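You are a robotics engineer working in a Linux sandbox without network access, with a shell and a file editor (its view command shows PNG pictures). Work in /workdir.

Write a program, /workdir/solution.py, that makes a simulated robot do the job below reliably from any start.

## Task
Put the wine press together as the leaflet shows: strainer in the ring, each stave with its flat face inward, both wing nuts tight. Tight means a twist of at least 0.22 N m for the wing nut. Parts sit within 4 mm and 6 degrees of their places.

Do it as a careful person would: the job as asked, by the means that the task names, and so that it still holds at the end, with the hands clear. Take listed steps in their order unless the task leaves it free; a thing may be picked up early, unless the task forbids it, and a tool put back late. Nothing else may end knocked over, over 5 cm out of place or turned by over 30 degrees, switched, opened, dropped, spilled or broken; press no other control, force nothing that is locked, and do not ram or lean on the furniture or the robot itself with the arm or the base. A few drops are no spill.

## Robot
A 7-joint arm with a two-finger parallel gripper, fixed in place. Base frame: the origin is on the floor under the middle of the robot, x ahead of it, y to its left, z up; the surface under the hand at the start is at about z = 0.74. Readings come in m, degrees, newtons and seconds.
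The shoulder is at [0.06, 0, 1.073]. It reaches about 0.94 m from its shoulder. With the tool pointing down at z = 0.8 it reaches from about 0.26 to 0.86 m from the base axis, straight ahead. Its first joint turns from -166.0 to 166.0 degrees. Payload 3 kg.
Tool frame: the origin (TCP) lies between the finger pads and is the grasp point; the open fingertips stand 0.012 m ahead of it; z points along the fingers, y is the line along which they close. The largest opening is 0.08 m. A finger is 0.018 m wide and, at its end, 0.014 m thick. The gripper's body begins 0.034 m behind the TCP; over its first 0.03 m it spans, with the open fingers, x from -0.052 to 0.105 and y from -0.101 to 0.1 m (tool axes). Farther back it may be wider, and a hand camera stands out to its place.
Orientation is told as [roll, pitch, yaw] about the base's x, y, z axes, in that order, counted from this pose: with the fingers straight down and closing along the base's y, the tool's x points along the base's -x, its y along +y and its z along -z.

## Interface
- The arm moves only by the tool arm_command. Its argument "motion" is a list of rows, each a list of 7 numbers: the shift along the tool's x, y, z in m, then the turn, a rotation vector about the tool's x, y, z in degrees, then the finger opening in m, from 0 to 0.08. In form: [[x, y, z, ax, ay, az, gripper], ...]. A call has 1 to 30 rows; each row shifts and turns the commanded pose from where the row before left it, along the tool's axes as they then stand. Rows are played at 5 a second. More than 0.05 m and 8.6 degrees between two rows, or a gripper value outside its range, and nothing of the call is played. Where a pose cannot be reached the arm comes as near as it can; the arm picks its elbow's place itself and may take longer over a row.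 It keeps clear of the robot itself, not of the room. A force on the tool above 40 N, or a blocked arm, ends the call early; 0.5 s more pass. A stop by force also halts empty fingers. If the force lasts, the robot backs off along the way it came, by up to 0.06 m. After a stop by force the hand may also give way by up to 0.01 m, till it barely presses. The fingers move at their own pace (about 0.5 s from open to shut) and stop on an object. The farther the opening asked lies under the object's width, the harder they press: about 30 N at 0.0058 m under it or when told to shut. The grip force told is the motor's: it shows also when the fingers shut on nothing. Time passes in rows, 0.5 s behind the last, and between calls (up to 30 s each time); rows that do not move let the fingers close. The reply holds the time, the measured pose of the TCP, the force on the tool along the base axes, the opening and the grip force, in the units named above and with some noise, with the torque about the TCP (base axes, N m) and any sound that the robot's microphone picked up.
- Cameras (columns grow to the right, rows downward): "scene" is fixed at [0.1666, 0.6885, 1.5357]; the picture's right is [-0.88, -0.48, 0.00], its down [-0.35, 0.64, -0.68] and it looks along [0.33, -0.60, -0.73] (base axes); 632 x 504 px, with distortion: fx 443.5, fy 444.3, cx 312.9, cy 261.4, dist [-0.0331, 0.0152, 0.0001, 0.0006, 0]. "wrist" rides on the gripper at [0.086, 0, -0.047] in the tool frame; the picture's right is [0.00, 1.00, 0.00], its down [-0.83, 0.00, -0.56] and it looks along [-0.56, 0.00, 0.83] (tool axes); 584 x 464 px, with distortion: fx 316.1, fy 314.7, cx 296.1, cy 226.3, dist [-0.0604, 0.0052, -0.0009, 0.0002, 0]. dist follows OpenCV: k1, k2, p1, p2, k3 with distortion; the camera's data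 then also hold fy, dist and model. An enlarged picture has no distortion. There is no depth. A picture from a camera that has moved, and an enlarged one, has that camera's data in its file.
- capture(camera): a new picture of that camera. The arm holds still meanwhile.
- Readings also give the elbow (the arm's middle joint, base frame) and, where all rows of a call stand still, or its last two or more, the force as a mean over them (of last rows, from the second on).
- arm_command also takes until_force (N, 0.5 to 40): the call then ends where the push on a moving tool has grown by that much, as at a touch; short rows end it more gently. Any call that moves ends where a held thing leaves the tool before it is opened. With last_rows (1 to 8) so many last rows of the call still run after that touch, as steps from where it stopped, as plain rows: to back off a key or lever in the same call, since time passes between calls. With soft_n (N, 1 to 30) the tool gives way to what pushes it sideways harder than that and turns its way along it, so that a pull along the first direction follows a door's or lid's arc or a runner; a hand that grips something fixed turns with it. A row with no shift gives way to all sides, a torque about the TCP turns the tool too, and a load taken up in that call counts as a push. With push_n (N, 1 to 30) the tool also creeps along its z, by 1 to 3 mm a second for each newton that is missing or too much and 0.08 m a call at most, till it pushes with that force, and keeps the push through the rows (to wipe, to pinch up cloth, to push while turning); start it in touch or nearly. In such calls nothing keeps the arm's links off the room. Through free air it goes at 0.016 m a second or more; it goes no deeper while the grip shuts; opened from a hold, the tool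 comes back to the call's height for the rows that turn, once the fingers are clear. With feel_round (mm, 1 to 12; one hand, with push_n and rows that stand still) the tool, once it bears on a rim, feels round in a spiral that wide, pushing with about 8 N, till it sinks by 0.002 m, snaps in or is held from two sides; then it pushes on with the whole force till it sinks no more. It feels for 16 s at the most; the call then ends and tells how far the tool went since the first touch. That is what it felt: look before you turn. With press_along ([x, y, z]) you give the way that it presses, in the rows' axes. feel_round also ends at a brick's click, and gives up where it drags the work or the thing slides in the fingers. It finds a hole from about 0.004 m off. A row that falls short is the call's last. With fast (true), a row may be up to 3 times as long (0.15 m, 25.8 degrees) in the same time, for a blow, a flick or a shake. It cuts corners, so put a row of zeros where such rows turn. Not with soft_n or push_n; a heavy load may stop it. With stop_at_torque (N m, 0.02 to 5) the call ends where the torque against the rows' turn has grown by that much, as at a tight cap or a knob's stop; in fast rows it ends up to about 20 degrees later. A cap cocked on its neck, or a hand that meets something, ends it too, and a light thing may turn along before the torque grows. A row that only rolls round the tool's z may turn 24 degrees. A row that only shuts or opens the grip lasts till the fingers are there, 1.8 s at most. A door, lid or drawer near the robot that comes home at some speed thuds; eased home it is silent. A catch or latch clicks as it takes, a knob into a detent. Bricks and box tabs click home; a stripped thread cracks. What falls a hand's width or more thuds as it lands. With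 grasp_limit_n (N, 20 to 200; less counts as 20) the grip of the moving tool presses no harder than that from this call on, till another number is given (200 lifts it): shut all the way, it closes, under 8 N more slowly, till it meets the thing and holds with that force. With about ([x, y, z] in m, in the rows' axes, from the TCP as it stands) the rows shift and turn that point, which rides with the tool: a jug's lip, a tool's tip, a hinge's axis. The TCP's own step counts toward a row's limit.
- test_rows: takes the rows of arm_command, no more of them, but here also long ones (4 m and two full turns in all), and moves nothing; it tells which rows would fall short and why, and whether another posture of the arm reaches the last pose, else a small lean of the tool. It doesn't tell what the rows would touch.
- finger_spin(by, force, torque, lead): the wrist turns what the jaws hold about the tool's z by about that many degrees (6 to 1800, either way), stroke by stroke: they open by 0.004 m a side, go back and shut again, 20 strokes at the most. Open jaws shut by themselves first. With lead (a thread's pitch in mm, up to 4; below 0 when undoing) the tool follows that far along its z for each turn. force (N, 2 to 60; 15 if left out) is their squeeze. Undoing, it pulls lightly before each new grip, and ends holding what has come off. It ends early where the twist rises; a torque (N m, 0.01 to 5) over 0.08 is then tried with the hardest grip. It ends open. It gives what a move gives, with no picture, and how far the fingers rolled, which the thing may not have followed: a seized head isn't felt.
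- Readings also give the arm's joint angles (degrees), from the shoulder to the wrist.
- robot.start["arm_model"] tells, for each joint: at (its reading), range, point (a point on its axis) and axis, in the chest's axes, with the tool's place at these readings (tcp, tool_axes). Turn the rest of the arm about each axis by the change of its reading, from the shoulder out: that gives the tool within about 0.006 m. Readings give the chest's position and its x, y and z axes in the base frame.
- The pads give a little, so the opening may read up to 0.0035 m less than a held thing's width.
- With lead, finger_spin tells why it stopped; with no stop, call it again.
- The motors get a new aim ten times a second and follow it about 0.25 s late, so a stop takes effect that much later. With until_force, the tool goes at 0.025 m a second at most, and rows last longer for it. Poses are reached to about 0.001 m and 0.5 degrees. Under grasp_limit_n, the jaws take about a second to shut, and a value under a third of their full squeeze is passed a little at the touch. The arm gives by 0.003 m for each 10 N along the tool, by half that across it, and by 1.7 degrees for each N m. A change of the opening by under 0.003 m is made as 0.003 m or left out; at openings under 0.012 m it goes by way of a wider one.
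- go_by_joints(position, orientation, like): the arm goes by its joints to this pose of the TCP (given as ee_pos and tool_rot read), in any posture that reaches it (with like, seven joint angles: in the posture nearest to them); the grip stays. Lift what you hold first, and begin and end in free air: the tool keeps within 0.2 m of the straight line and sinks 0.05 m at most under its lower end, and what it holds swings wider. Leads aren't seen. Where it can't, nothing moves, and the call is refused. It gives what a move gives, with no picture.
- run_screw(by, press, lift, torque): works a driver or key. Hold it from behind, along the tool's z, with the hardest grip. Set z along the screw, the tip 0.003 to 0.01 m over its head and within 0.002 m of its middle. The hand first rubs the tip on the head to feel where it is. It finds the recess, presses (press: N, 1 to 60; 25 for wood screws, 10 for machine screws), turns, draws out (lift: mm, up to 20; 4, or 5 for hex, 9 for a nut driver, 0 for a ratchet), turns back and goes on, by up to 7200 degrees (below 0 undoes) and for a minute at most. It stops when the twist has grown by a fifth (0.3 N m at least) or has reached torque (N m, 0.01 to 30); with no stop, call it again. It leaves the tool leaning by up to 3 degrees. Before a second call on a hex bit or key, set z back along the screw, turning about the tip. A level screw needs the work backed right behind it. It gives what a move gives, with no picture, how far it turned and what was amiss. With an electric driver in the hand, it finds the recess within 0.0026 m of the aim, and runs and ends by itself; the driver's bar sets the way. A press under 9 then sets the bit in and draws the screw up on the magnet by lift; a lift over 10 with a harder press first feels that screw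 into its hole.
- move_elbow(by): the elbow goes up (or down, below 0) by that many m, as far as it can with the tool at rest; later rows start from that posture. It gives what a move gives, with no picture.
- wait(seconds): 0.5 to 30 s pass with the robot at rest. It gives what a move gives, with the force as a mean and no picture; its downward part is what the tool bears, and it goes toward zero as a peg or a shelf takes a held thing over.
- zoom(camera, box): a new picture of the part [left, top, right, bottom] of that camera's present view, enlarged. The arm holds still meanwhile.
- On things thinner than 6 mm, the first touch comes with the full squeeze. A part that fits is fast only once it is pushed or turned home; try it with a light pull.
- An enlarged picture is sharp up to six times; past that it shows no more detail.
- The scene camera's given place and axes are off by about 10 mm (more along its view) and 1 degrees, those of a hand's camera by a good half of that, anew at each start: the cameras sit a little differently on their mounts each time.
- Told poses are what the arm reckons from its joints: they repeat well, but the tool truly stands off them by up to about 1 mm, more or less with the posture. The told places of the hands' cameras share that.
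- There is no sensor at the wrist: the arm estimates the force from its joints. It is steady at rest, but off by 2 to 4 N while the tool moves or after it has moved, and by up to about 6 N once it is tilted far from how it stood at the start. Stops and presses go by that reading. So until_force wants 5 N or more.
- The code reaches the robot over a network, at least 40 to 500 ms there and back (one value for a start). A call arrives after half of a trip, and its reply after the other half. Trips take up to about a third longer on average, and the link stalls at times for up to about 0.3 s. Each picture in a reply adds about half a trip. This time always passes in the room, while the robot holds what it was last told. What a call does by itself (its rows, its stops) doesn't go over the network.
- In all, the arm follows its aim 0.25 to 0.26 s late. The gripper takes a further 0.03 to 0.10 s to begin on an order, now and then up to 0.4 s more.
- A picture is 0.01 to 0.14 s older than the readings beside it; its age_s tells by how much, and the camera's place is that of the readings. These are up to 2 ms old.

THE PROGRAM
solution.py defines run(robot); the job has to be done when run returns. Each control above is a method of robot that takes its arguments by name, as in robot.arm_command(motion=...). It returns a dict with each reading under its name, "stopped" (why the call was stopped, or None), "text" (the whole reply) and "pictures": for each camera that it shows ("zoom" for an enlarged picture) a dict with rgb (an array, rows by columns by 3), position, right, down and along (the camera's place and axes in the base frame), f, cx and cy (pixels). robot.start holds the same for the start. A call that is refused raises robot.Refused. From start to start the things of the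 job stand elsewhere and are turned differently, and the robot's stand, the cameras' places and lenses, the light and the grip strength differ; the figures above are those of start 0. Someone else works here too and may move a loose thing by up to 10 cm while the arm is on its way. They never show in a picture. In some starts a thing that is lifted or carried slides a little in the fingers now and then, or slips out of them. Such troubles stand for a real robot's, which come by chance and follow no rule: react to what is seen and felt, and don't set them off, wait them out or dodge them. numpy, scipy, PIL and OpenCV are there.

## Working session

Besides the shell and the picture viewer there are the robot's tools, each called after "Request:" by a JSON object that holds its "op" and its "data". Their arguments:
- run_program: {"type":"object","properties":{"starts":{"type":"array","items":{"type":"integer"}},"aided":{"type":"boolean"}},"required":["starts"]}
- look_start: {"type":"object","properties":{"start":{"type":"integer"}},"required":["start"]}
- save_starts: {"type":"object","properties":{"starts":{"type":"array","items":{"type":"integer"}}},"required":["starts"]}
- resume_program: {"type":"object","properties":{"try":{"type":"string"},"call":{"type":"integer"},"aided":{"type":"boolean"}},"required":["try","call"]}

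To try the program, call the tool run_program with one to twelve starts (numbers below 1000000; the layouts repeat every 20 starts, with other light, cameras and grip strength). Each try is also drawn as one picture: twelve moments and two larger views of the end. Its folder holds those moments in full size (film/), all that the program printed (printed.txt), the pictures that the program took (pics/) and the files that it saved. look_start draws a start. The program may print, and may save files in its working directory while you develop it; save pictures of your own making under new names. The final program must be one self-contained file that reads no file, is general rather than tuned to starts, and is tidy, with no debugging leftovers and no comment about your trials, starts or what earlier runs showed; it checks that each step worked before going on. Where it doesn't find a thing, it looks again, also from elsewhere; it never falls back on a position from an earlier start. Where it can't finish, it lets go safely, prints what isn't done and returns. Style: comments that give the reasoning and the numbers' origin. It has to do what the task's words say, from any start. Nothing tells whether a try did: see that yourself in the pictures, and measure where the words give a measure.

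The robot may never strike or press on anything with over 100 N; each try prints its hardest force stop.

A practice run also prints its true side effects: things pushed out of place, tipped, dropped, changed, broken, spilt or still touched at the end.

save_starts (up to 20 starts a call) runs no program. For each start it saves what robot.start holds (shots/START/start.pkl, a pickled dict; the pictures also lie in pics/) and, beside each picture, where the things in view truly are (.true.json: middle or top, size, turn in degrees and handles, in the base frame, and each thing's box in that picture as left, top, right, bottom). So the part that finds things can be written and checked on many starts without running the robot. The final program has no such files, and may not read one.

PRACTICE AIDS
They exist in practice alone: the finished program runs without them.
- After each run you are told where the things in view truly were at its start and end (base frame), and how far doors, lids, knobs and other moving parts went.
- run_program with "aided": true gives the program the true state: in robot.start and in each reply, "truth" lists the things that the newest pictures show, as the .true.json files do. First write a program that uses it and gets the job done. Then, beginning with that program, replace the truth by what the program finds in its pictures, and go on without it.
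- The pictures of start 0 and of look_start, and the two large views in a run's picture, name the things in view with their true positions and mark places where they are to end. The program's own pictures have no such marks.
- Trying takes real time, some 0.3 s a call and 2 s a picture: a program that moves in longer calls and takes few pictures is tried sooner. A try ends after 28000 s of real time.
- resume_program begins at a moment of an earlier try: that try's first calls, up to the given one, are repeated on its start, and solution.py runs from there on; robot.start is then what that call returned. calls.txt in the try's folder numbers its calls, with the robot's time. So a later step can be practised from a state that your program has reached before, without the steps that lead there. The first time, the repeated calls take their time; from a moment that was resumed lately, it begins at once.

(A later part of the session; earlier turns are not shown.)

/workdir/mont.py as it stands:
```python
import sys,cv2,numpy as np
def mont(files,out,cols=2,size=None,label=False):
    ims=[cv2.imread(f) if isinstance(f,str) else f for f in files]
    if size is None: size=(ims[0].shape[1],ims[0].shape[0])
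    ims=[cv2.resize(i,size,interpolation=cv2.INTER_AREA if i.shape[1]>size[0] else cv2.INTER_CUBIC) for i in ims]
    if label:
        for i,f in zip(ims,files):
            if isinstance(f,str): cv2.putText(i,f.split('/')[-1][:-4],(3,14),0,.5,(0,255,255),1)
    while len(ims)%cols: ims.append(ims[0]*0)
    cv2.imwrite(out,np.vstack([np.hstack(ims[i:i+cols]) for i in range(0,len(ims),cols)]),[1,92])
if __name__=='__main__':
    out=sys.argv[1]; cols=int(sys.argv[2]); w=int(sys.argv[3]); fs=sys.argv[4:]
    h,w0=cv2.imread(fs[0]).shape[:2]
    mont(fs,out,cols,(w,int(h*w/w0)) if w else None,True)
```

```bash
cd /workdir; awk '/===== crossbar/,0' runs/019_start2/log.txt | grep -v "review\|  fit" | cut -c1-175 | head -150
```

```text
  80.9 ===== crossbar
  80.9   choose 0.6s cost 0 open 0.040 [[0.66, 55.39, 0.0, -0.0], [0.45, -64.66, -0.0, -0.0]]
  90.0   choose 0.4s cost 0 open 0.040 [[0.66, 57.14, 0.0, -0.0], [0.45, -64.66, -0.0, -0.0]]
  97.2   feel False left [0.5 0.2 0.5] | p [0.2797 0.6188 0.8932] pol [57. -0.  0.] F [-2.9, -1.1, 1.0] T [0.18, -0.29, 0.02] w 0.0399 
 102.4   feel False left [-0.  -0.5 -0.2] | p [0.2803 0.6193 0.8588] pol [57. -0.  0.] F [-1.4, 1.3, 2.1] T [-0.07, -0.14, -0.06] w 0.0399 
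 104.7   grip 0.0 | p [0.2806 0.619  0.8585] pol [57.  0. -0.] F [-1.1, 0.5, 1.8] T [-0.11, -0.05, -0.03] w 0.0201 
 106.3 take crossbar 16s 
 106.3   choose 0.5s cost 0 open 0.026 [[0.45, 115.5, 0.22, -0.0]]
 112.0 bring  8s 
 115.2   feel False left [-0.5 -0.3  0.1] | p [0.4187 0.2467 1.0694] pol [123.   0.   0.] F [-2.8, 0.8, -6.0] T [0.02, -0.3, 0.09] w 0.0201 
 124.3   feel True left [ 0.1 -0.  -2.2] | p [0.3866 0.3022 0.999 ] pol [115.   0.   0.] F [-1.6, 1.6, -5.8] T [-0.02, -0.26, 0.03] w 0.0201 stopped in row 1: the force on the
 125.4 set_in  21s 
 128.1   grip 0.027 | p [0.3867 0.3023 0.9992] pol [115.   0.   1.] F [-1.5, 1.0, -0.2] T [0.02, -0.24, -0.01] w 0.027 
 129.5 let_go  2s 
 131.8 inspect crossbar 2s (array([-0.0001, -0.0001,  0.    ]), np.float64(0.2851046737425013))
 131.8 ===== wing nut 1
 131.8   choose 0.3s cost 0 open 0.027 [[0.61, 116.51, -30.43, -15.17]]
 137.0 find wing nut 3s 
 137.0   choose 1.5s cost 8 open 0.058 [[0.63, 135.0, 9.79, 8.4], [0.63, -85.97, 51.87, 3.65]]
 148.7   feel False left [ 0.5 -0.3 -0. ] | p [ 0.6952 -0.0516  0.7906] pol [136.   8.   8.] F [-3.4, 0.8, 2.2] T [-0.07, -0.46, -0.02] w 0.0581 
 154.2   feel False left [-0.3 -0.3 -0.9] | p [ 0.6912 -0.046   0.7571] pol [135.   7.   7.] F [-2.3, 0.9, 1.4] T [-0.04, -0.29, -0.13] w 0.0581 
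 156.5   grip 0.0 | p [ 0.6901 -0.0467  0.7569] pol [135.   7.   7.] F [-2.6, 0.5, 1.9] T [-0.02, -0.31, -0.13] w 0.0452 
 158.1 take wing nut 15s 
 158.1   choose 0.6s cost 13 open 0.051 [[0.65, 139.27, -33.81, -39.67]]
 165.7 bring  9s 
 172.8   feel False left [ 0.2 -0.6 -0.2] | p [0.2776 0.6179 0.7734] pol [140. -34. -40.] F [0.0, 0.8, 0.5] T [-0.14, -0.07, -0.18] w 0.0452 
 177.3   feel False left [ 0.1  0.1 -0.2] | p [0.2778 0.6173 0.764 ] pol [140. -33. -39.] F [0.3, 1.1, 0.4] T [-0.2, -0.05, -0.17] w 0.0452 
 178.4 set_in  20s 
 181.2   grip 0.057 | p [0.278  0.6173 0.7641] pol [140. -33. -39.] F [0.4, 1.2, 0.8] T [-0.22, -0.05, -0.18] w 0.0574 
 182.8 let_go  2s 
 182.8   choose 0.2s cost 0 open 0.057 [[0.62, 147.99, -18.02, -28.83]]
 187.1 find wing nut 3s 
 187.1 stand_up wing nut 41s 
 187.1   choose 1.8s cost 0 open 0.058 [[0.65, 136.95, -13.65, -14.62], [0.5, -8.84, 3.07, 19.76], [0.5, -58.66, 17.08, 10.4]]
 197.2   feel False left [ 0.4 -0.3 -0.2] | p [0.2605 0.6085 0.7979] pol [137. -14. -15.] F [-0.9, 1.2, -0.9] T [-0.1, -0.29, -0.08] w 0.0574 
 202.7   feel False left [-0.6 -0.1  0.3] | p [0.2719 0.6138 0.7639] pol [138. -13. -15.] F [-1.4, 1.2, 0.9] T [-0.09, -0.27, -0.14] w 0.0574 
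 205.5   grip 0.0 | p [0.2716 0.6137 0.7638] pol [138. -14. -15.] F [-1.7, 1.6, 0.8] T [-0.16, -0.32, -0.18] w 0.0452 
 206.9 take wing nut 15s 
 206.9   choose 0.8s cost 0 open 0.051 [[0.5, -8.75, 3.18, 20.05], [0.5, -58.59, 17.38, 10.5]]
 209.4   STOP 33 {} | p [0.2737 0.6115 1.0483] pol [137. -13. -15.] F [-2.1, 0.2, 1.0] T [0.06, -0.2, 0.02] w 0.0 stopped in row 8: the held thing left the tool; th
 209.4   SOUND ['heard: thud']
 209.4 !! bring the arm did not get to its aim (stopped in row 8: the held thing left the tool; the commanded pose is now the measured one)
 209.4 !! set_in the arm did not get to its aim (stopped in row 8: the held thing left the tool; the commanded pose is now the measured one)
 212.1 recover  1s 
 212.1   choose 0.2s cost 8 open 0.000 [[0.58, 0.05, -0.02, 19.0]]
 217.9   choose 1.2s cost 0 open 0.000 [[0.63, 116.62, -30.39, -15.24]]
 225.6 find wing nut 11s 
 225.6   choose 1.8s cost 0 open 0.058 [[0.65, 135.43, -14.04, -14.25], [0.5, -8.84, 3.07, 19.76], [0.5, -58.66, 17.08, 10.4]]
 235.8   feel False left [-0.7  0.5 -0.3] | p [0.2607 0.6097 0.7982] pol [135. -14. -14.] F [-1.7, 0.5, 2.1] T [-0.14, -0.11, -0.02] w 0.0581 
 241.3   feel False left [ 0.2  0.6 -0.5] | p [0.2704 0.615  0.7649] pol [136. -14. -14.] F [-1.2, 0.4, 0.4] T [-0.07, -0.14, -0.1] w 0.0581 
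 244.1   grip 0.0 | p [0.2709 0.6152 0.7652] pol [136. -14. -14.] F [-1.4, 0.5, 0.8] T [-0.06, -0.15, -0.09] w 0.0452 
 245.6 take wing nut 15s 
 245.6   choose 0.6s cost 0 open 0.051 [[0.5, -8.78, 3.07, 19.86], [0.5, -58.61, 17.16, 10.47]]
 255.3 bring  13s 
 261.2   feel False left [-0.2  0.2  0.3] | p [0.4854 0.2632 0.9695] pol [-9.  3. 20.] F [-2.7, 1.9, 1.3] T [0.01, -0.42, 0.2] w 0.0452 
 267.6   feel True left [ 0.4  0.2 -2.1] | p [0.4843 0.2627 0.9595] pol [-9.  3. 21.] F [-2.9, 0.9, 1.8] T [0.1, -0.44, 0.11] w 0.0452 stopped in row 1: the force on the tool 
 274.4   STOP 6 {'until_force': 5} | p [0.4844 0.2618 0.9591] pol [-59.  18.  11.] F [-0.9, 3.4, 0.5] T [0.03, -0.28, 0.06] w 0.0452 stopped in row 5: the force on the tool ch
 276.5 thread_takes  10s True
 276.5 set_in  38s 
 278.7   grip 0.057 | p [0.4845 0.2606 0.9593] pol [-59.  18.  11.] F [-1.6, 0.5, 1.1] T [0.07, -0.3, 0.06] w 0.0574 
 280.1 let_go  2s 
 280.1   choose 0.2s cost 0 open 0.080 [[0.5, -58.79, 12.83, 7.77]]
 283.2   choose 0.5s cost 0 open 0.080 [[0.5, -58.79, 12.83, 7.77]]
 287.0 gap 0.0055052132624349576
 287.0   choose 1.7s cost 3 open 0.080 [[0.56, -66.83, 10.4, 0.45], [0.56, -63.38, 1.18, 0.83], [0.53, -63.4, 1.19, 9.21], [0.53, -67.11, 10.83, 8.63]]
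 294.8   feel False left [-0.1  0.3  0.7] | p [0.5244 0.2858 0.9562] pol [-63.   0.   4.] F [-1.0, 1.3, 0.2] T [-0.03, -0.2, 0.12] w 0.0802 
 317.6 crank wing nut 27s (True, np.float64(-278.66285250212184))
 317.6   choose 0.2s cost 0 open 0.080 [[0.5, -58.79, 12.83, 7.77]]
 320.9 gap 0.0017445877821445216
 320.9   choose 1.8s cost 3 open 0.080 [[0.52, -64.1, 3.14, 10.03], [0.53, -67.41, 11.75, 6.76], [0.56, -66.09, 8.58, -0.22], [0.55, -62.96, 0.14, 2.64]]
 328.8   feel False left [ 0.   0.  -0.2] | p [0.4931 0.3157 0.9549] pol [-67.  12.   6.] F [-0.8, -1.0, 0.4] T [0.19, -0.23, 0.05] w 0.0802 
 339.4 crank wing nut 14s (True, np.float64(-110.69613389483696))
 339.4   choose 0.2s cost 0 open 0.080 [[0.5, -58.79, 12.83, 7.77]]
 343.0 gap 3.5417369680865174e-05
 343.0   choose 1.7s cost 3 open 0.080 [[0.56, -66.14, 8.5, -0.23], [0.55, -63.04, 0.13, 2.71], [0.52, -64.22, 3.24, 10.03], [0.53, -67.49, 11.77, 6.67]]
 350.6   feel False left [0.2 0.9 0.8] | p [0.5256 0.2861 0.9509] pol [-63.  -0.   4.] F [-2.4, 0.8, 1.4] T [0.03, -0.44, 0.0] w 0.0802 
 357.3   STOP 29 {'until_force': 9} | p [0.5263 0.2872 0.9503] pol [-63.   0.   4.] F [-2.3, 1.3, -0.5] T [0.07, -0.22, 0.07] w 0.0802 stopped in row 20: the force on the tool
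 358.4 crank wing nut 12s (False, np.float64(-431.81882771605007))
 358.4   choose 0.2s cost 0 open 0.080 [[0.5, -58.79, 12.83, 7.77]]
 361.7 gap -0.0004613633921078525
 361.7   choose 0.8s cost 0 open 0.058 [[0.5, -16.26, 8.4, 28.8]]
 368.8   feel False left [-0.  -0.4 -0. ] | p [0.4876 0.2612 0.9525] pol [-16.   9.  29.] F [-3.0, 1.3, 0.8] T [0.03, -0.41, 0.2] w 0.0581 
 371.6   grip 0.0 | p [0.4877 0.2611 0.9526] pol [-16.   8.  29.] F [-3.2, 1.4, 1.1] T [0.02, -0.4, 0.29] w 0.0452 
 373.0 twist 2 0.1 [-0.7  0.   1.4]  | p [0.4878 0.261  0.9526] pol [-18.   9.  29.] F [-2.9, 1.7, 0.8] T [0.07, -0.42, 0.39] w 0.0452 
 374.3 twist 4 0.03 [-1.7  0.   3.1]  | p [0.4878 0.2608 0.9526] pol [-20.  10.  28.] F [-3.2, 2.0, 0.6] T [0.07, -0.39, 0.32] w 0.0452 
 375.7 twist 6 0.14 [-2.8  0.   4.9]  | p [0.4875 0.2604 0.9525] pol [-22.  11.  28.] F [-4.2, 2.2, 1.4] T [0.07, -0.57, 0.43] w 0.0452 
 377.0 twist 8 0.08 [-3.8  0.   6.5]  | p [0.4876 0.2603 0.9525] pol [-24.  12.  27.] F [-3.8, 2.0, 0.9] T [0.05, -0.42, 0.37] w 0.0452 
 378.4 twist 10 0.18 [-4.8 -0.   8.3]  | p [0.4876 0.2601 0.9525] pol [-26.  13.  27.] F [-3.1, 1.5, 0.8] T [-0.01, -0.45, 0.47] w 0.0452 
 379.7 twist 12 0.08 [-5.7  0.   9.8]  | p [0.4877 0.26   0.9525] pol [-27.  14.  27.] F [-3.5, 1.1, 0.8] T [0.05, -0.53, 0.37] w 0.0452 
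 381.0 twist 14 0.15 [-6.9 -0.  11.7]  | p [0.4882 0.26   0.9525] pol [-30.  15.  26.] F [-1.8, 1.3, 1.4] T [-0.08, -0.51, 0.44] w 0.0452 
 382.4 twist 16 -0.03 [-7.9 -0.1 13.7]  | p [0.4883 0.2598 0.9525] pol [-32.  16.  25.] F [-1.0, 2.0, 1.1] T [-0.11, -0.53, 0.26] w 0.0452 
 383.7 twist 18 -0.1 [-8.9 -0.1 15.4]  | p [0.488  0.2597 0.9525] pol [-34.  17.  25.] F [-4.2, 0.6, 1.3] T [0.16, -0.43, 0.19] w 0.0452 
 385.1 twist 20 0.03 [-9.8 -0.1 17. ]  | p [0.4883 0.2595 0.9525] pol [-36.  17.  24.] F [-2.0, 1.3, 1.3] T [0.12, -0.47, 0.32] w 0.0448 
 386.4 twist 22 -0.12 [-10.9  -0.1  19. ]  | p [0.4883 0.259  0.9526] pol [-38.  18.  24.] F [-3.0, 0.9, 0.7] T [0.14, -0.49, 0.17] w 0.0448 
 387.8 twist 24 0.0 [-11.9   0.1  20.7]  | p [0.4876 0.259  0.9526] pol [-40.  19.  23.] F [-3.2, 2.4, 0.8] T [0.07, -0.49, 0.29] w 0.0448 
 390.1   grip 0.058 | p [0.4878 0.258  0.9525] pol [-40.  19.  23.] F [-3.3, 1.3, 0.5] T [0.07, -0.45, 0.2] w 0.0578 
 390.1 opened | p [0.4878 0.258  0.9525] pol [-40.  19.  23.] F [-3.3, 1.3, 0.5] T [0.07, -0.45, 0.2] w 0.0578 
 391.2 twist wing nut 29s (False, np.float64(-98.86945788912143))
 391.2   choose 0.2s cost 0 open 0.080 [[0.51, -29.29, 7.34, 13.08]]
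 394.6 gap -0.00040609246904806107
 394.6   choose 0.5s cost 0 open 0.058 [[0.5, -25.57, 12.95, 27.06]]
 400.8   feel False left [ 0.5 -0.   0.2] | p [0.4876 0.2603 0.952 ] pol [-26.  13.  27.] F [-3.7, 0.1, 1.9] T [0.16, -0.6, 0.14] w 0.0578 
 403.6   grip 0.0 | p [0.4876 0.2603 0.9523] pol [-25.  13.  27.] F [-6.2, -1.0, 5.0] T [0.24, -0.37, 0.1] w 0.0452 
 404.9 twist 2 0.23 [-0.5 -0.1  1.2]  | p [0.4881 0.2602 0.9523] pol [-27.  13.  27.] F [-4.4, -0.9, 4.0] T [0.19, -0.39, 0.33] w 0.0452 
 406.2 twist 4 0.25 [-1.6 -0.1  2.6]  | p [0.4885 0.2601 0.9524] pol [-29.  14.  26.] F [-2.9, -0.2, 4.5] T [0.18, -0.48, 0.35] w 0.0452 
 407.6 twist 6 0.26 [-2.7 -0.2  4.5]  | p [0.4889 0.2598 0.9523] pol [-31.  15.  26.] F [-1.3, 0.9, 0.8] T [0.09, -0.49, 0.36] w 0.0452 
 408.9 twist 8 0.11 [-3.9 -0.2  6.7]  | p [0.4882 0.2595 0.9524] pol [-33.  16.  25.] F [-1.2, 1.0, 1.4] T [0.08, -0.42, 0.21] w 0.0452 
 410.2 twist 10 0.03 [-4.8 -0.2  8.3]  | p [0.4882 0.2594 0.9524] pol [-35.  17.  24.] F [-2.5, -0.4, 1.6] T [0.15, -0.42, 0.13] w 0.0452 
 411.6 twist 12 0.05 [-5.9 -0.  10.3]  | p [0.4886 0.2591 0.9524] pol [-37.  18.  24.] F [-3.1, 0.0, 4.4] T [0.16, -0.44, 0.15] w 0.0448 
 412.9 twist 14 -0.02 [-7.  -0.  12.1]  | p [0.4885 0.2588 0.9522] pol [-39.  19.  23.] F [-0.7, 0.7, 1.3] T [0.22, -0.49, 0.08] w 0.0448 
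 414.2 twist 16 0.02 [-8.  -0.  13.8]  | p [0.4882 0.2586 0.9521] pol [-41.  20.  23.] F [-3.9, 1.1, 1.5] T [0.04, -0.51, 0.12] w 0.0445 
 415.6 twist 18 -0.04 [-8.9 -0.1 15.4]  | p [0.4884 0.2585 0.9521] pol [-43.  20.  22.] F [-3.3, 1.1, 1.6] T [0.07, -0.58, 0.06] w 0.0445 
 416.9 twist 20 -0.01 [-9.9 -0.1 17.3]  | p [0.4884 0.2583 0.9521] pol [-45.  21.  21.] F [-2.9, 1.5, 1.7] T [-0.01, -0.45, 0.09] w 0.0441 
 418.3 twist 22 -0.02 [-11.1  -0.   18.9]  | p [0.4882 0.2584 0.9523] pol [-47.  22.  20.] F [-2.9, 1.4, 1.6] T [0.06, -0.49, 0.08] w 0.0437 
 420.1 twist 24 -0.04 [-12.1  -0.1  20.8]  | p [0.4885 0.258  0.9523] pol [-49.  23.  19.] F [-1.1, 1.8, 1.2] T [-0.14, -0.49, 0.06] w 0.0429 
 422.4   grip 0.058 | p [0.4876 0.2578 0.9521] pol [-49.  23.  19.] F [-3.4, 1.8, 1.7] T [-0.06, -0.52, 0.21] w 0.0578 
 422.4 opened | p [0.4876 0.2578 0.9521] pol [-49.  23.  19.] F [-3.4, 1.8, 1.7] T [-0.06, -0.52, 0.21] w 0.0578 
 423.6 twist wing nut 29s (False, np.float64(-108.2642216158318))
 423.6   choose 0.2s cost 0 open 0.080 [[0.5, -58.8, 12.83, 7.77]]
 426.9 gap -0.00038919426493295994
 426.9   choose 0.6s cost 0 open 0.058 [[0.5, -26.08, 13.19, 26.95]]
 433.7   feel False left [-0.6  0.1  0.1] | p [0.4886 0.26   0.9519] pol [-26.  13.  27.] F [-2.0, 1.0, 1.0] T [0.1, -0.39, 0.01] w 0.0578 
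 436.5   grip 0.0 | p [0.4885 0.2602 0.952 ] pol [-26.  13.  27.] F [-1.9, 1.2, 1.3] T [-0.02, -0.37, 0.14] w 0.0452 
 437.9 twist 2 0.06 [-0.6 -0.   1. ]  | p [0.4885 0.2601 0.952 ] pol [-27.  14.  27.] F [-1.4, 1.7, 0.9] T [0.13, -0.27, 0.2] w 0.0452 
 439.2 twist 4 0.12 [-1.8 -0.   3. ]  | p [0.4881 0.2599 0.952 ] pol [-29.  15.  26.] F [-1.9, 4.1, 1.1] T [0.09, -0.29, 0.26] w 0.0452 
 440.6 twist 6 0.04 [-2.7  0.1  4.7]  | p [0.4877 0.2595 0.952 ] pol [-31.  16.  26.] F [-4.1, 3.6, 1.5] T [0.15, -0.33, 0.18] w 0.0452 
 441.9 twist 8 0.03 [-3.9  0.1  6.7]  | p [0.4879 0.2594 0.9519] pol [-34.  17.  25.] F [-2.1, 4.1, 1.1] T [-0.01, -0.42, 0.17] w 0.0452 
 443.3 twist 10 0.07 [-4.9  0.1  8.2]  | p [0.4877 0.2592 0.9519] pol [-36.  18.  24.] F [-2.8, 4.4, 1.4] T [0.02, -0.41, 0.21] w 0.0452 
 444.6 twist 12 0.05 [-6.1 -0.  10.1]  | p [0.4886 0.259  0.9519] pol [-38.  18.  24.] F [-1.9, 4.3, 0.9] T [0.09, -0.31, 0.19] w 0.0448 
 445.9 twist 14 -0.06 [-7.  0. 12.]  | p [0.4885 0.2588 0.9519] pol [-40.  19.  23.] F [-2.4, 5.3, 0.8] T [-0.01, -0.29, 0.08] w 0.0448 
 447.3 twist 16 -0.06 [-8.   0.  13.8]  | p [0.4884 0.2586 0.9518] pol [-42.  20.  22.] F [-2.2, 5.2, 0.9] T [0.03, -0.33, 0.08] w 0.0445 
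 448.6 twist 18 -0.13 [-9.1 -0.1 15.6]  | p [0.4891 0.2581 0.9519] pol [-44.  21.  21.] F [-0.6, 3.9, 0.4] T [0.09, -0.23, 0.01] w 0.0445 
 450.0 twist 20 -0.28 [-10.1  -0.2  17.3]  | p [0.4885 0.258  0.9519] pol [-46.  21.  21.] F [-0.4, 1.8, 0.5] T [0.08, -0.23, -0.14] w 0.0441 
 451.4 twist 22 -0.25 [-11.   -0.2  18.9]  | p [0.4882 0.2579 0.9519] pol [-48.  22.  20.] F [-0.9, 2.7, 0.0] T [0.12, -0.14, -0.11] w 0.0437 
 453.2 twist 24 -0.26 [-11.9  -0.3  20.6]  | p [0.4882 0.2577 0.9519] pol [-50.  23.  19.] F [-1.6, 2.2, 0.4] T [0.08, -0.21, -0.12] w 0.0433 
 455.5   grip 0.058 | p [0.4883 0.2569 0.952 ] pol [-50.  23.  19.] F [-2.3, -0.6, 0.8] T [0.17, -0.25, -0.02] w 0.0581 
 455.5 opened | p [0.4883 0.2569 0.952 ] pol [-50.  23.  19.] F [-2.3, -0.6, 0.8] T [0.17, -0.25, -0.02] w 0.0581 
 456.6 twist wing nut 32s (False, np.float64(-108.79179189423301))
 456.6   choose 0.2s cost 0 open 0.080 [[0.5, -58.8, 12.83, 7.77]]
 459.9 gap -0.0008366332041479102
 459.9   choose 0.7s cost 0 open 0.058 [[0.5, -26.87, 13.56, 26.76]]
 466.8   feel False left [-0.2  0.3  0.7] | p [0.4882 0.2596 0.9513] pol [-27.  13.  27.] F [-3.3, 1.2, 0.8] T [0.17, -0.52, 0.2] w 0.0581 
 469.1   grip 0.0 | p [0.4882 0.2598 0.9514] pol [-27.  13.  27.] F [-3.2, 1.3, 0.4] T [0.17, -0.46, 0.25] w 0.0452 
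 470.4 twist 2 0.28 [-0.5 -0.1  1.1]  | p [0.4881 0.2597 0.9513] pol [-28.  14.  26.] F [-3.0, 1.5, 1.4] T [0.23, -0.46, 0.53] w 0.0452 
 471.7 twist 4 0.24 [-1.7 -0.1  3.1]  | p [0.4883 0.2595 0.9513] pol [-30.  15.  26.] F [-2.5, 1.6, 0.9] T [0.11, -0.41, 0.49] w 0.0452 
 473.1 twist 6 0.37 [-2.6 -0.1  4.5]  | p [0.4883 0.2593 0.9513] pol [-32.  16.  25.] F [-2.2, 1.6, 0.3] T [0.11, -0.33, 0.62] w 0.0452 
 474.4 twist 8 -0.01 [-3.8 -0.1  6.6]  | p [0.4882 0.2591 0.9513] pol [-34.  17.  25.] F [-2.4, 1.2, 0.6] T [0.18, -0.31, 0.24] w 0.0452 
 475.7 twist 10 0.05 [-4.8 -0.2  8.3]  | p [0.4884 0.2589 0.9515] pol [-36.  18.  24.] F [-2.0, 4.3, 1.2] T [0.04, -0.41, 0.3] w 0.0452 
 477.1 twist 12 0.04 [-5.8  0.1 10.2]  | p [0.4886 0.2587 0.9514] pol [-38.  19.  24.] F [-2.0, 4.0, 1.4] T [0.15, -0.33, 0.29] w 0.0452 
 478.4 twist 14 -0.02 [-7.   0.1 11.9]  | p [0.4888 0.2584 0.9515] pol [-40.  20.  23.] F [-1.1, 4.9, 2.3] T [0.23, -0.42, 0.23] w 0.0448 
```

View /workdir/runs/019_start2/film.png

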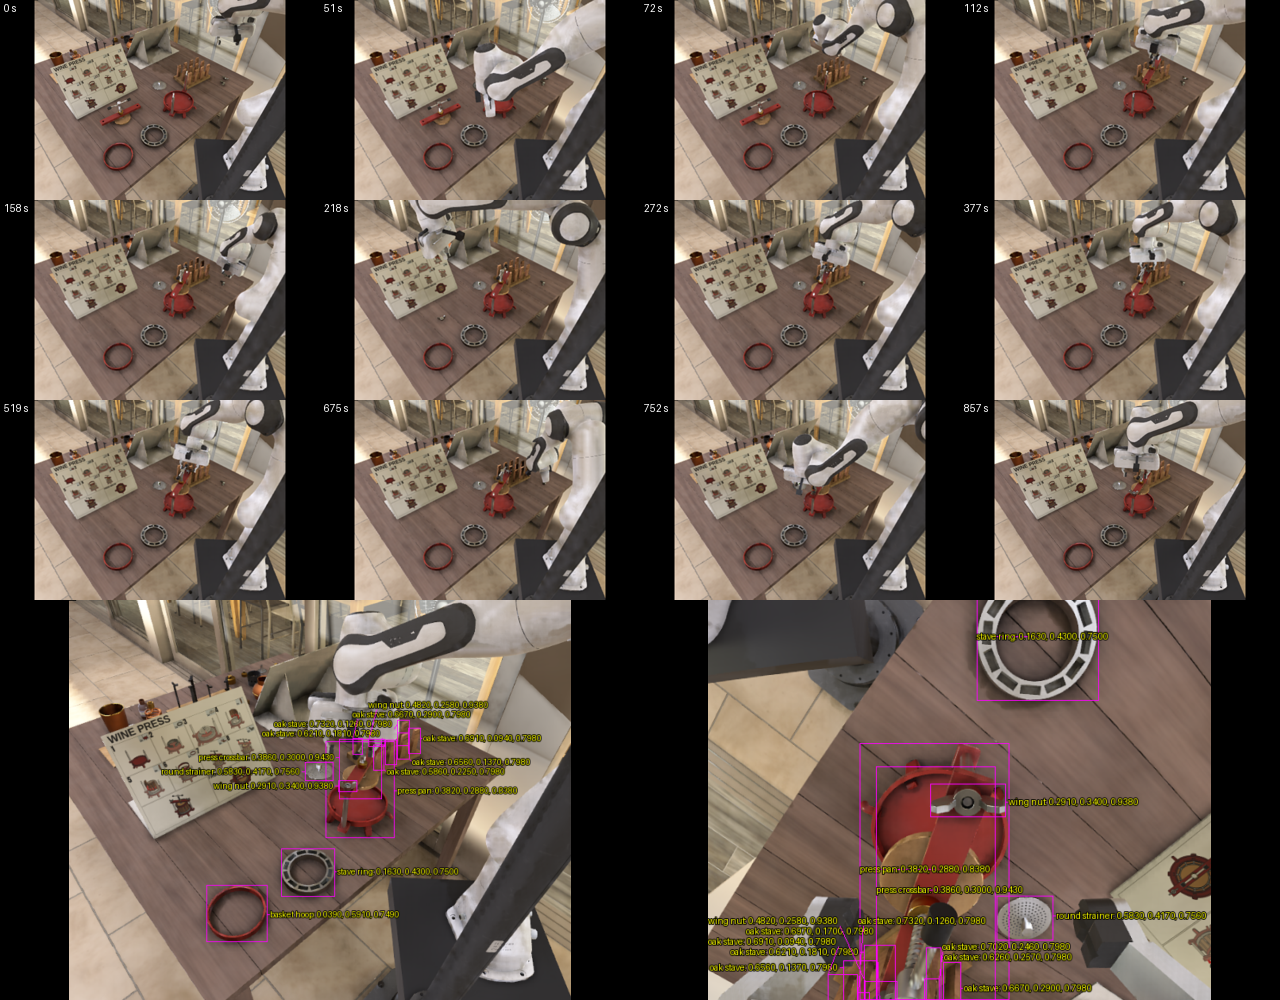

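```bash
cd /workdir && awk '$1>480' runs/019_start2/log.txt | grep "choose.*open 0.0[25]8\|twist wing\|gap\|crank\|STOP\|SOUND\|thread" | cut -c1-130 | head -60; awk '$1>480' runs/019_start2/log.txt | grep -B9 "twist wing.*True" | grep "twist\|grip" | cut -c1-165
```

```text
 489.0 twist wing nut 31s (False, np.float64(-109.6095801314049))
 492.4 gap -0.0004974339011336176
 492.4   choose 0.6s cost 0 open 0.058 [[0.5, -27.91, 14.04, 26.51]]
 521.8 twist wing nut 31s (False, np.float64(-110.65539900357186))
 525.1 gap -0.0007134921104393205
 525.1   choose 0.8s cost 0 open 0.058 [[0.5, -28.8, 14.45, 26.29]]
 554.6 twist wing nut 33s (False, np.float64(-111.5918473819194))
 557.9 gap -0.00042928128453163794
 557.9   choose 0.7s cost 0 open 0.058 [[0.5, -29.54, 14.79, 26.1]]
 587.5 twist wing nut 34s (False, np.float64(-112.3200378421682))
 590.9 gap -0.0004013135733440115
 590.9   choose 0.8s cost 0 open 0.058 [[0.5, -29.89, 14.95, 26.01]]
 607.0 twist wing nut 14s (True, np.float64(-92.68164338819562))
 615.7   choose 2.5s cost 14 open 0.058 [[0.57, -86.46, -11.12, 0.94], [0.56, 151.12, -25.11, -45.53]]
 664.5   choose 1.5s cost 0 open 0.058 [[0.57, -89.88, -20.0, -0.04], [0.41, -48.18, -14.91, -13.33], [0.41, -98.26, -19.79, 2.87]
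 710.6   STOP 5 {'until_force': 5} | p [0.291  0.342  0.9584] pol [-98. -20.   2.] F [-2.9, -1.2, 1.2] T [0.07, -0.34, 0.03] w 0.0
 712.7 thread_takes  10s True
 724.0 gap 0.006865604058145111
 758.0 crank wing nut 34s (True, np.float64(-670.5716313591718))
 762.1 gap 0.003981865782744773
 783.0   STOP 42 {'until_force': 9} | p [0.2872 0.4038 0.9559] pol [-75.  -3.  -3.] F [-1.5, 0.2, 0.0] T [0.03, -0.15, -0.03] w 0.
 784.1 crank wing nut 20s (False, np.float64(-256.9182917421373))
 787.8 gap 0.001097765299204731
 797.7   STOP 29 {'until_force': 9} | p [0.2893 0.4041 0.9561] pol [-74.  -3.  -2.] F [-4.5, 1.4, 0.5] T [0.14, -0.34, -0.19] w 0.
 798.8 crank wing nut 7s (False, np.float64(-267.9767890232781))
 802.5 gap -0.000211296498689853
 802.5   choose 0.6s cost 0 open 0.058 [[0.41, -55.32, -20.56, -14.23]]
 833.0 twist wing nut 32s (False, np.float64(66.86602453202615))
 836.9 gap -0.0001686525360483221
 836.9   choose 0.6s cost 0 open 0.058 [[0.41, -60.75, -21.81, -12.22]]
 851.7 twist wing nut 13s (True, np.float64(83.46926785479992))
 600.5   grip 0.0 | p [0.4882 0.2591 0.9523] pol [-30.  15.  26.] F [-3.5, 0.2, 1.1] T [0.35, -0.37, -0.05] w 0.0452 
 601.9 twist 2 0.33 [-0.8 -0.   1.2]  | p [0.4882 0.259  0.9522] pol [-31.  16.  26.] F [-3.1, 0.8, 1.0] T [0.21, -0.35, 0.28] w 0.0452 
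 603.2 twist 4 0.46 [-2.   0.1  3.3]  | p [0.4879 0.2588 0.9522] pol [-34.  17.  25.] F [-3.3, 3.1, 2.1] T [-0.02, -0.38, 0.41] w 0.0452 
 605.9   grip 0.058 | p [0.4881 0.2585 0.9524] pol [-34.  17.  25.] F [-3.2, -0.1, 1.5] T [0.17, -0.39, 0.03] w 0.0581 
 607.0 twist wing nut 14s (True, np.float64(-92.68164338819562))
 847.0   grip 0.0 | p [0.288  0.3415 0.9523] pol [-61. -22. -12.] F [-2.7, -0.8, 4.0] T [-0.15, -0.12, -0.22] w 0.0452 
 848.3 twist 2 0.47 [ 0.8 -0.3  1.6]  | p [0.2881 0.3416 0.9523] pol [-63. -22. -12.] F [-0.8, 1.2, 2.5] T [0.11, -0.08, 0.25] w 0.0452 
 850.6   grip 0.058 | p [0.2881 0.3416 0.9523] pol [-63. -22. -12.] F [-1.3, 1.0, 2.5] T [-0.05, -0.08, -0.07] w 0.0581 
 851.7 twist wing nut 13s (True, np.float64(83.46926785479992))
```

```bash
cd /workdir && awk '/===== crossbar/,0' runs/019_start11/log.txt | grep -v "review" | cut -c1-175 | awk 'NR>8' | head -70 | grep -v "fit.*\(rack\|pan\)"
```

```text
  94.0 take crossbar 12s 
  94.0   choose 0.2s cost 0 open 0.026 [[0.46, 76.79, -0.19, 0.05]]
  99.0   fit 037_crossbar pic 16 HELD 0.82 [ 0.2 -0.2  0. ][-0.   0.   0.1] [[0.3291 0.318  0.9516] yaw 132.1 lean 0.2]
  99.0 bring  7s 
 101.2   feel False left [-0.3 -0.7  0. ] | p [0.3289 0.3185 1.0691] pol [82. -0.  0.] F [-2.4, -0.6, -5.1] T [0.12, -0.42, 0.03] w 0.02 
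 102.2   fit 040_crossbar pic 19 HELD 0.81 [ 0.1 -0.   0.3][-0.  0.  0.] [[0.329  0.3179 0.9514] yaw 132.1 lean 0.2]
 109.0   feel True left [-0.   0.4 -2.5] | p [0.325  0.3814 0.9981] pol [77. -0. -0.] F [-0.3, -1.3, -3.9] T [0.07, -0.11, -0.12] w 0.02 stopped in row 1: the force on the too
 110.0   fit 042_crossbar pic 21 HELD 0.8 [-0.2  0.4 -0.2][ 0.1 -0.2 -0.1] [[0.3256 0.3815 0.8803] yaw 132.1 lean 0.1]
 110.0 set_in  19s 
 112.5   grip 0.027 | p [0.3251 0.3815 0.9983] pol [77. -0. -0.] F [-0.5, -1.6, 1.3] T [0.07, -0.21, -0.16] w 0.027 
 113.7 let_go  2s 
 115.7   fit 043_crossbar pic 22  0.8 [ 0.3 -0.6  0.3][ 0.   0.3 -0.3] [[0.3256 0.3809 0.88  ] yaw 131.9 lean 0.3]
 115.7   fit 044_crossbar pic 22  0.81 [ 0.3 -0.5 -5.2][-0.   0.2 -0.3] [[0.3255 0.381  0.8805] yaw 131.9 lean 0.2]
 115.7 inspect crossbar 2s (array([ 0.0002, -0.0004,  0.0008]), np.float64(0.29906382887047733))
 115.7 ===== wing nut 1
 115.7   choose 0.2s cost 0 open 0.027 [[0.41, 83.96, -33.81, 3.58]]
 119.4   fit 045_wingnut pic 23  0.96 [1.1 0.8 0.8][ 0.2 -2.6 -2.6] [[0.4522 0.0899 0.7507] yaw 22.8 lean 90.2]
 119.4   fit 046_wingnut pic 23  0.19 [8.6 5.8 0.1][ 0.   0.  -4.1] [[0.4565 0.0815 0.7403] yaw -122.4 lean 0.0]
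 119.4   fit 047_wingnut pic 23  0.17 [ 3.5  4.6 -0. ][0.  0.  8.5] [[0.4715 0.0875 0.7402] yaw -11.3 lean 0.0]
 119.4   fit 048_wingnut pic 23  0.15 [ 9.8 -0.9  0.3][ 0.3  6.2 -1.3] [[0.4946 0.0815 0.7501] yaw -138.4 lean 90.4]
 119.4   fit 049_wingnut pic 23  0.12 [-2.9  0.9 -0. ][ 0.1 -3.9  2.4] [[0.4321 0.0628 0.7498] yaw -175.4 lean 90.2]
 119.4 find wing nut 3s 
 119.4   choose 1.4s cost 8 open 0.058 [[0.41, 102.35, 9.35, 4.72], [0.4, 168.75, -10.14, -51.0]]
 124.4   fit 052_wingnut pic 25  0.79 [-0.1  0.3 -1. ][ 0.7 -0.   2.7] [[0.4521 0.0903 0.7497] yaw 22.8 lean 90.9]
 129.4   feel False left [ 0.  -0.1 -0.7] | p [0.4621 0.0666 0.7909] pol [104.  11.   2.] F [-2.8, -2.1, 1.0] T [0.22, -0.42, -0.12] w 0.058 
 130.4   fit 053_wingnut pic 26  0.0 [-0. -0.  0.][ 0. -0.  0.] [[0.4521 0.0903 0.7497] yaw 22.8 lean 90.9]
 130.4 !! take the wing nut is no longer where it was
 130.4 !! stand_up the wing nut is no longer where it was
 133.1 recover  1s 
 133.1   choose 0.1s cost 0 open 0.058 [[0.38, 114.45, -30.95, -14.07]]
 138.9   choose 0.2s cost 0 open 0.058 [[0.45, -0.05, 0.03, 34.0]]
 144.3   choose 0.9s cost 0 open 0.058 [[0.51, -0.03, 0.02, 34.0]]
 149.0   fit 054_wingnut pic 29  0.8 [0.7 0.3 4.1][27.  -1.9  0.7] [[0.5075 0.1536 0.754 ] yaw -12.4 lean 117.0]
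 149.0   fit 055_wingnut pic 29  0.26 [ 4.6  2.9 -0. ][0.  0.  3.7] [[0.5005 0.1471 0.7403] yaw -141.4 lean 0.0]
 149.0   fit 056_wingnut pic 29  0.25 [ 5.5 -1.3  0. ][ 0.   0.  -2.7] [[0.523  0.1372 0.7403] yaw 122.6 lean 0.0]
 149.0   fit 057_wingnut pic 29  0.2 [-3.7  3.1 -0.3][-0.9 -7.7  0.5] [[0.4738 0.1457 0.7496] yaw 136.0 lean 89.1]
 149.0   fit 058_wingnut pic 29  0.25 [ 6.2 -3.5 -0.1][-0.1  2.4 -2.7] [[0.5357 0.1277 0.7498] yaw -169.1 lean 90.0]
 149.0 find wing nut 13s 
 149.0   choose 4.6s cost 111 open 0.058 [[0.46, 60.52, 5.98, -3.7], [0.65, 132.87, -14.66, -13.61]]
 156.8   fit 061_wingnut pic 31  0.85 [-0.1  0.1 -0.6][ 0.6 -0.1  0.3] [[0.5074 0.1538 0.7534] yaw -12.5 lean 117.6]
 161.6   feel False left [-0.5  1.2 -0.1] | p [0.5029 0.1314 0.7888] pol [61.  6. -4.] F [-1.7, -0.8, 2.0] T [-0.04, -0.19, 0.01] w 0.058 
 162.7   fit 062_wingnut pic 32  0.75 [ 0.4  1.5 -0.7][ 0.4 -0.6  1. ] [[0.5078 0.1553 0.7527] yaw -13.5 lean 118.1]
 166.6   feel False left [-0.2  0.4 -1. ] | p [0.504  0.1382 0.7542] pol [59.  6. -5.] F [0.3, 0.6, 2.7] T [0.15, 0.01, -0.02] w 0.058 
 167.8   STOP 1 {} | p [0.5041 0.1375 0.754 ] pol [59.  7. -5.] F [-0.5, -0.3, 1.0] T [-0.01, -0.02, -0.01] w 0.0452 stopped in row 1: the force on the tool passed its
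 168.8   grip 0.0 | p [0.504  0.1375 0.754 ] pol [59.  7. -5.] F [0.0, -0.5, 0.7] T [-0.02, -0.02, 0.0] w 0.0452 
 170.2 take wing nut 16s 
 170.2   choose 0.2s cost 105 open 0.051 [[0.65, 132.77, -14.61, -13.46]]
 177.2   fit 063_wingnut pic 33 HELD 0.8 [-0.1 -0.1  2.4][ 2.4 -0.6 -1.1] [[0.1921 0.6283 1.0328] yaw 119.4 lean 92.3]
 177.2 bring  7s 
 183.2   feel False left [-0.4 -0.5  0. ] | p [0.2059 0.6364 0.7648] pol [133. -16. -16.] F [-1.7, -2.8, -0.8] T [0.28, -0.27, 0.13] w 0.0452 
 184.2   fit 064_wingnut pic 35 HELD 0.75 [ 0.2  0.2 -0.3][0.1 0.1 0. ] [[0.1929 0.6288 0.7566] yaw 119.9 lean 90.2]
 186.4   feel False left [-0.3  0.2 -0.5] | p [0.2056 0.6355 0.7566] pol [133. -16. -16.] F [-1.0, -0.7, 0.5] T [0.04, -0.2, -0.1] w 0.0452 
 187.4   fit 065_wingnut pic 36 HELD 0.81 [0.4 0.5 0.4][-0.  -0.3  0.7] [[0.193  0.6285 0.7488] yaw 119.6 lean 90.2]
 187.4 set_in  17s 
 189.7   grip 0.057 | p [0.2055 0.6354 0.7566] pol [133. -16. -16.] F [-1.3, -0.6, -0.9] T [0.03, -0.23, -0.13] w 0.0572 
 191.1 let_go  2s 
 191.1   choose 0.1s cost 0 open 0.057 [[0.61, 148.01, -18.01, -28.84]]
 195.0   fit 066_wingnut pic 37  0.82 [ 0.9 -1.3  0.4][0.4 2.9 2. ] [[0.1955 0.6248 0.7503] yaw 119.7 lean 90.4]
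 195.0   fit 067_wingnut pic 37  0.14 [ 4.8  6.8 -0. ][ 0.   0.  17.8] [[0.2058 0.6458 0.7402] yaw -82.5 lean 0.0]
 195.0   fit 068_wingnut pic 37  0.21 [ 1.8 -4.2  0. ][ 0.   0.  -2.3] [[0.2143 0.616  0.7403] yaw -22.1 lean 0.0]
 195.0   fit 069_wingnut pic 37  0.14 [2.1 3.9 0.1][ 0.1 -5.3  0.3] [[0.205  0.6639 0.75  ] yaw -60.5 lean 90.1]
 195.0   fit 070_wingnut pic 37  0.21 [-2.1 -3.8  0. ][  0.3 -10.3   2.2] [[0.2224 0.6082 0.7499] yaw -83.3 lean 90.5]
 195.0 find wing nut 3s 
```

```bash
cd /workdir && awk '$1>=195' runs/019_start11/log.txt | grep -v "review\|fit.*\(rack\|pan\)\| 0\.[012][0-9]* \[" | cut -c1-165 | head -40; python3 mont.py v/a.jpg 4 480 runs/019_start11/{052,053,054,061}_wingnut.jpg
```

```text
 195.0   fit 066_wingnut pic 37  0.82 [ 0.9 -1.3  0.4][0.4 2.9 2. ] [[0.1955 0.6248 0.7503] yaw 119.7 lean 90.4]
 195.0 find wing nut 3s 
 195.0 stand_up wing nut 39s 
 199.2   fit 071_wingnut pic 39  0.81 [-1.1  0.8 -1.9][ 0.3 -0.1 13.3] [[0.1945 0.6257 0.7483] yaw 119.5 lean 90.7]
 199.2 !! choose no pose of the hand is both in reach and clear
 199.2 !! take no pose of the hand is both in reach and clear
 199.2 !! stand_up no pose of the hand is both in reach and clear
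 205.1 recover  3s 
 208.2   fit 072_wingnut pic 40  0.74 [ 0.1 -0.3 -1.5][ 0.4  1.6 -0.4] [[0.1946 0.6261 0.7484] yaw 118.5 lean 90.4]
 208.2 find wing nut 4s 
 213.2   fit 077_wingnut pic 42  0.82 [-0.6 -1.1 -1.2][ 0.3  1.4 15.2] [[0.194  0.625  0.7472] yaw 119.8 lean 90.6]
 213.2 !! choose no pose of the hand is both in reach and clear
 213.2 !! take no pose of the hand is both in reach and clear
 213.2 !! stand_up no pose of the hand is both in reach and clear
 219.2 recover  3s 
 222.5   fit 078_wingnut pic 43  0.82 [ 1.4 -2.2 -0.3][0.3 2.6 2.2] [[0.1955 0.6251 0.7496] yaw 119.5 lean 90.2]
 222.5 find wing nut 3s 
 227.0   fit 083_wingnut pic 45  0.83 [-1.2  0.3 -1.6][ 0.5  0.3 12.8] [[0.1943 0.6254 0.7479] yaw 119.7 lean 90.6]
 227.0 !! choose no pose of the hand is both in reach and clear
 227.0 !! take no pose of the hand is both in reach and clear
 227.0 !! stand_up no pose of the hand is both in reach and clear
 232.8 recover  3s 
 232.8 ===== wing nut 2
 236.0   fit 084_wingnut pic 46  0.82 [ 1.2 -1.1 -0. ][0.5 2.5 2.7] [[0.1956 0.625  0.7498] yaw 119.4 lean 90.4]
 236.0 find wing nut 3s 
 240.5   fit 089_wingnut pic 48  0.84 [-1.3  0.5 -2. ][ 0.4  0.3 12.7] [[0.1943 0.6256 0.7478] yaw 119.5 lean 90.7]
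 240.5 !! choose no pose of the hand is both in reach and clear
 240.5 !! take no pose of the hand is both in reach and clear
 240.5 !! stand_up no pose of the hand is both in reach and clear
 246.6 recover  3s 
 249.7   fit 090_wingnut pic 49  0.8 [ 1.2 -1.5  0.1][0.3 2.7 2.7] [[0.1956 0.6248 0.75  ] yaw 119.6 lean 90.2]
 249.7 find wing nut 3s 
 254.4   fit 095_wingnut pic 51  0.81 [-1.   0.7 -1.5][ 0.8 -0.  12.9] [[0.1946 0.6255 0.7484] yaw 119.4 lean 91.1]
 254.4 !! choose no pose of the hand is both in reach and clear
 254.4 !! take no pose of the hand is both in reach and clear
 254.4 !! stand_up no pose of the hand is both in reach and clear
 260.2 recover  3s 
 263.3   fit 096_wingnut pic 52  0.73 [ 0.3 -0.5 -1.6][ 0.3  1.9 -0.7] [[0.195  0.6258 0.7483] yaw 118.7 lean 90.3]
 263.3 find wing nut 3s 
 268.0   fit 101_wingnut pic 54  0.49 [-0.7 -0.3 -0.3][0.6 0.1 4.8] [[0.1943 0.6254 0.748 ] yaw 118.8 lean 91.0]
```

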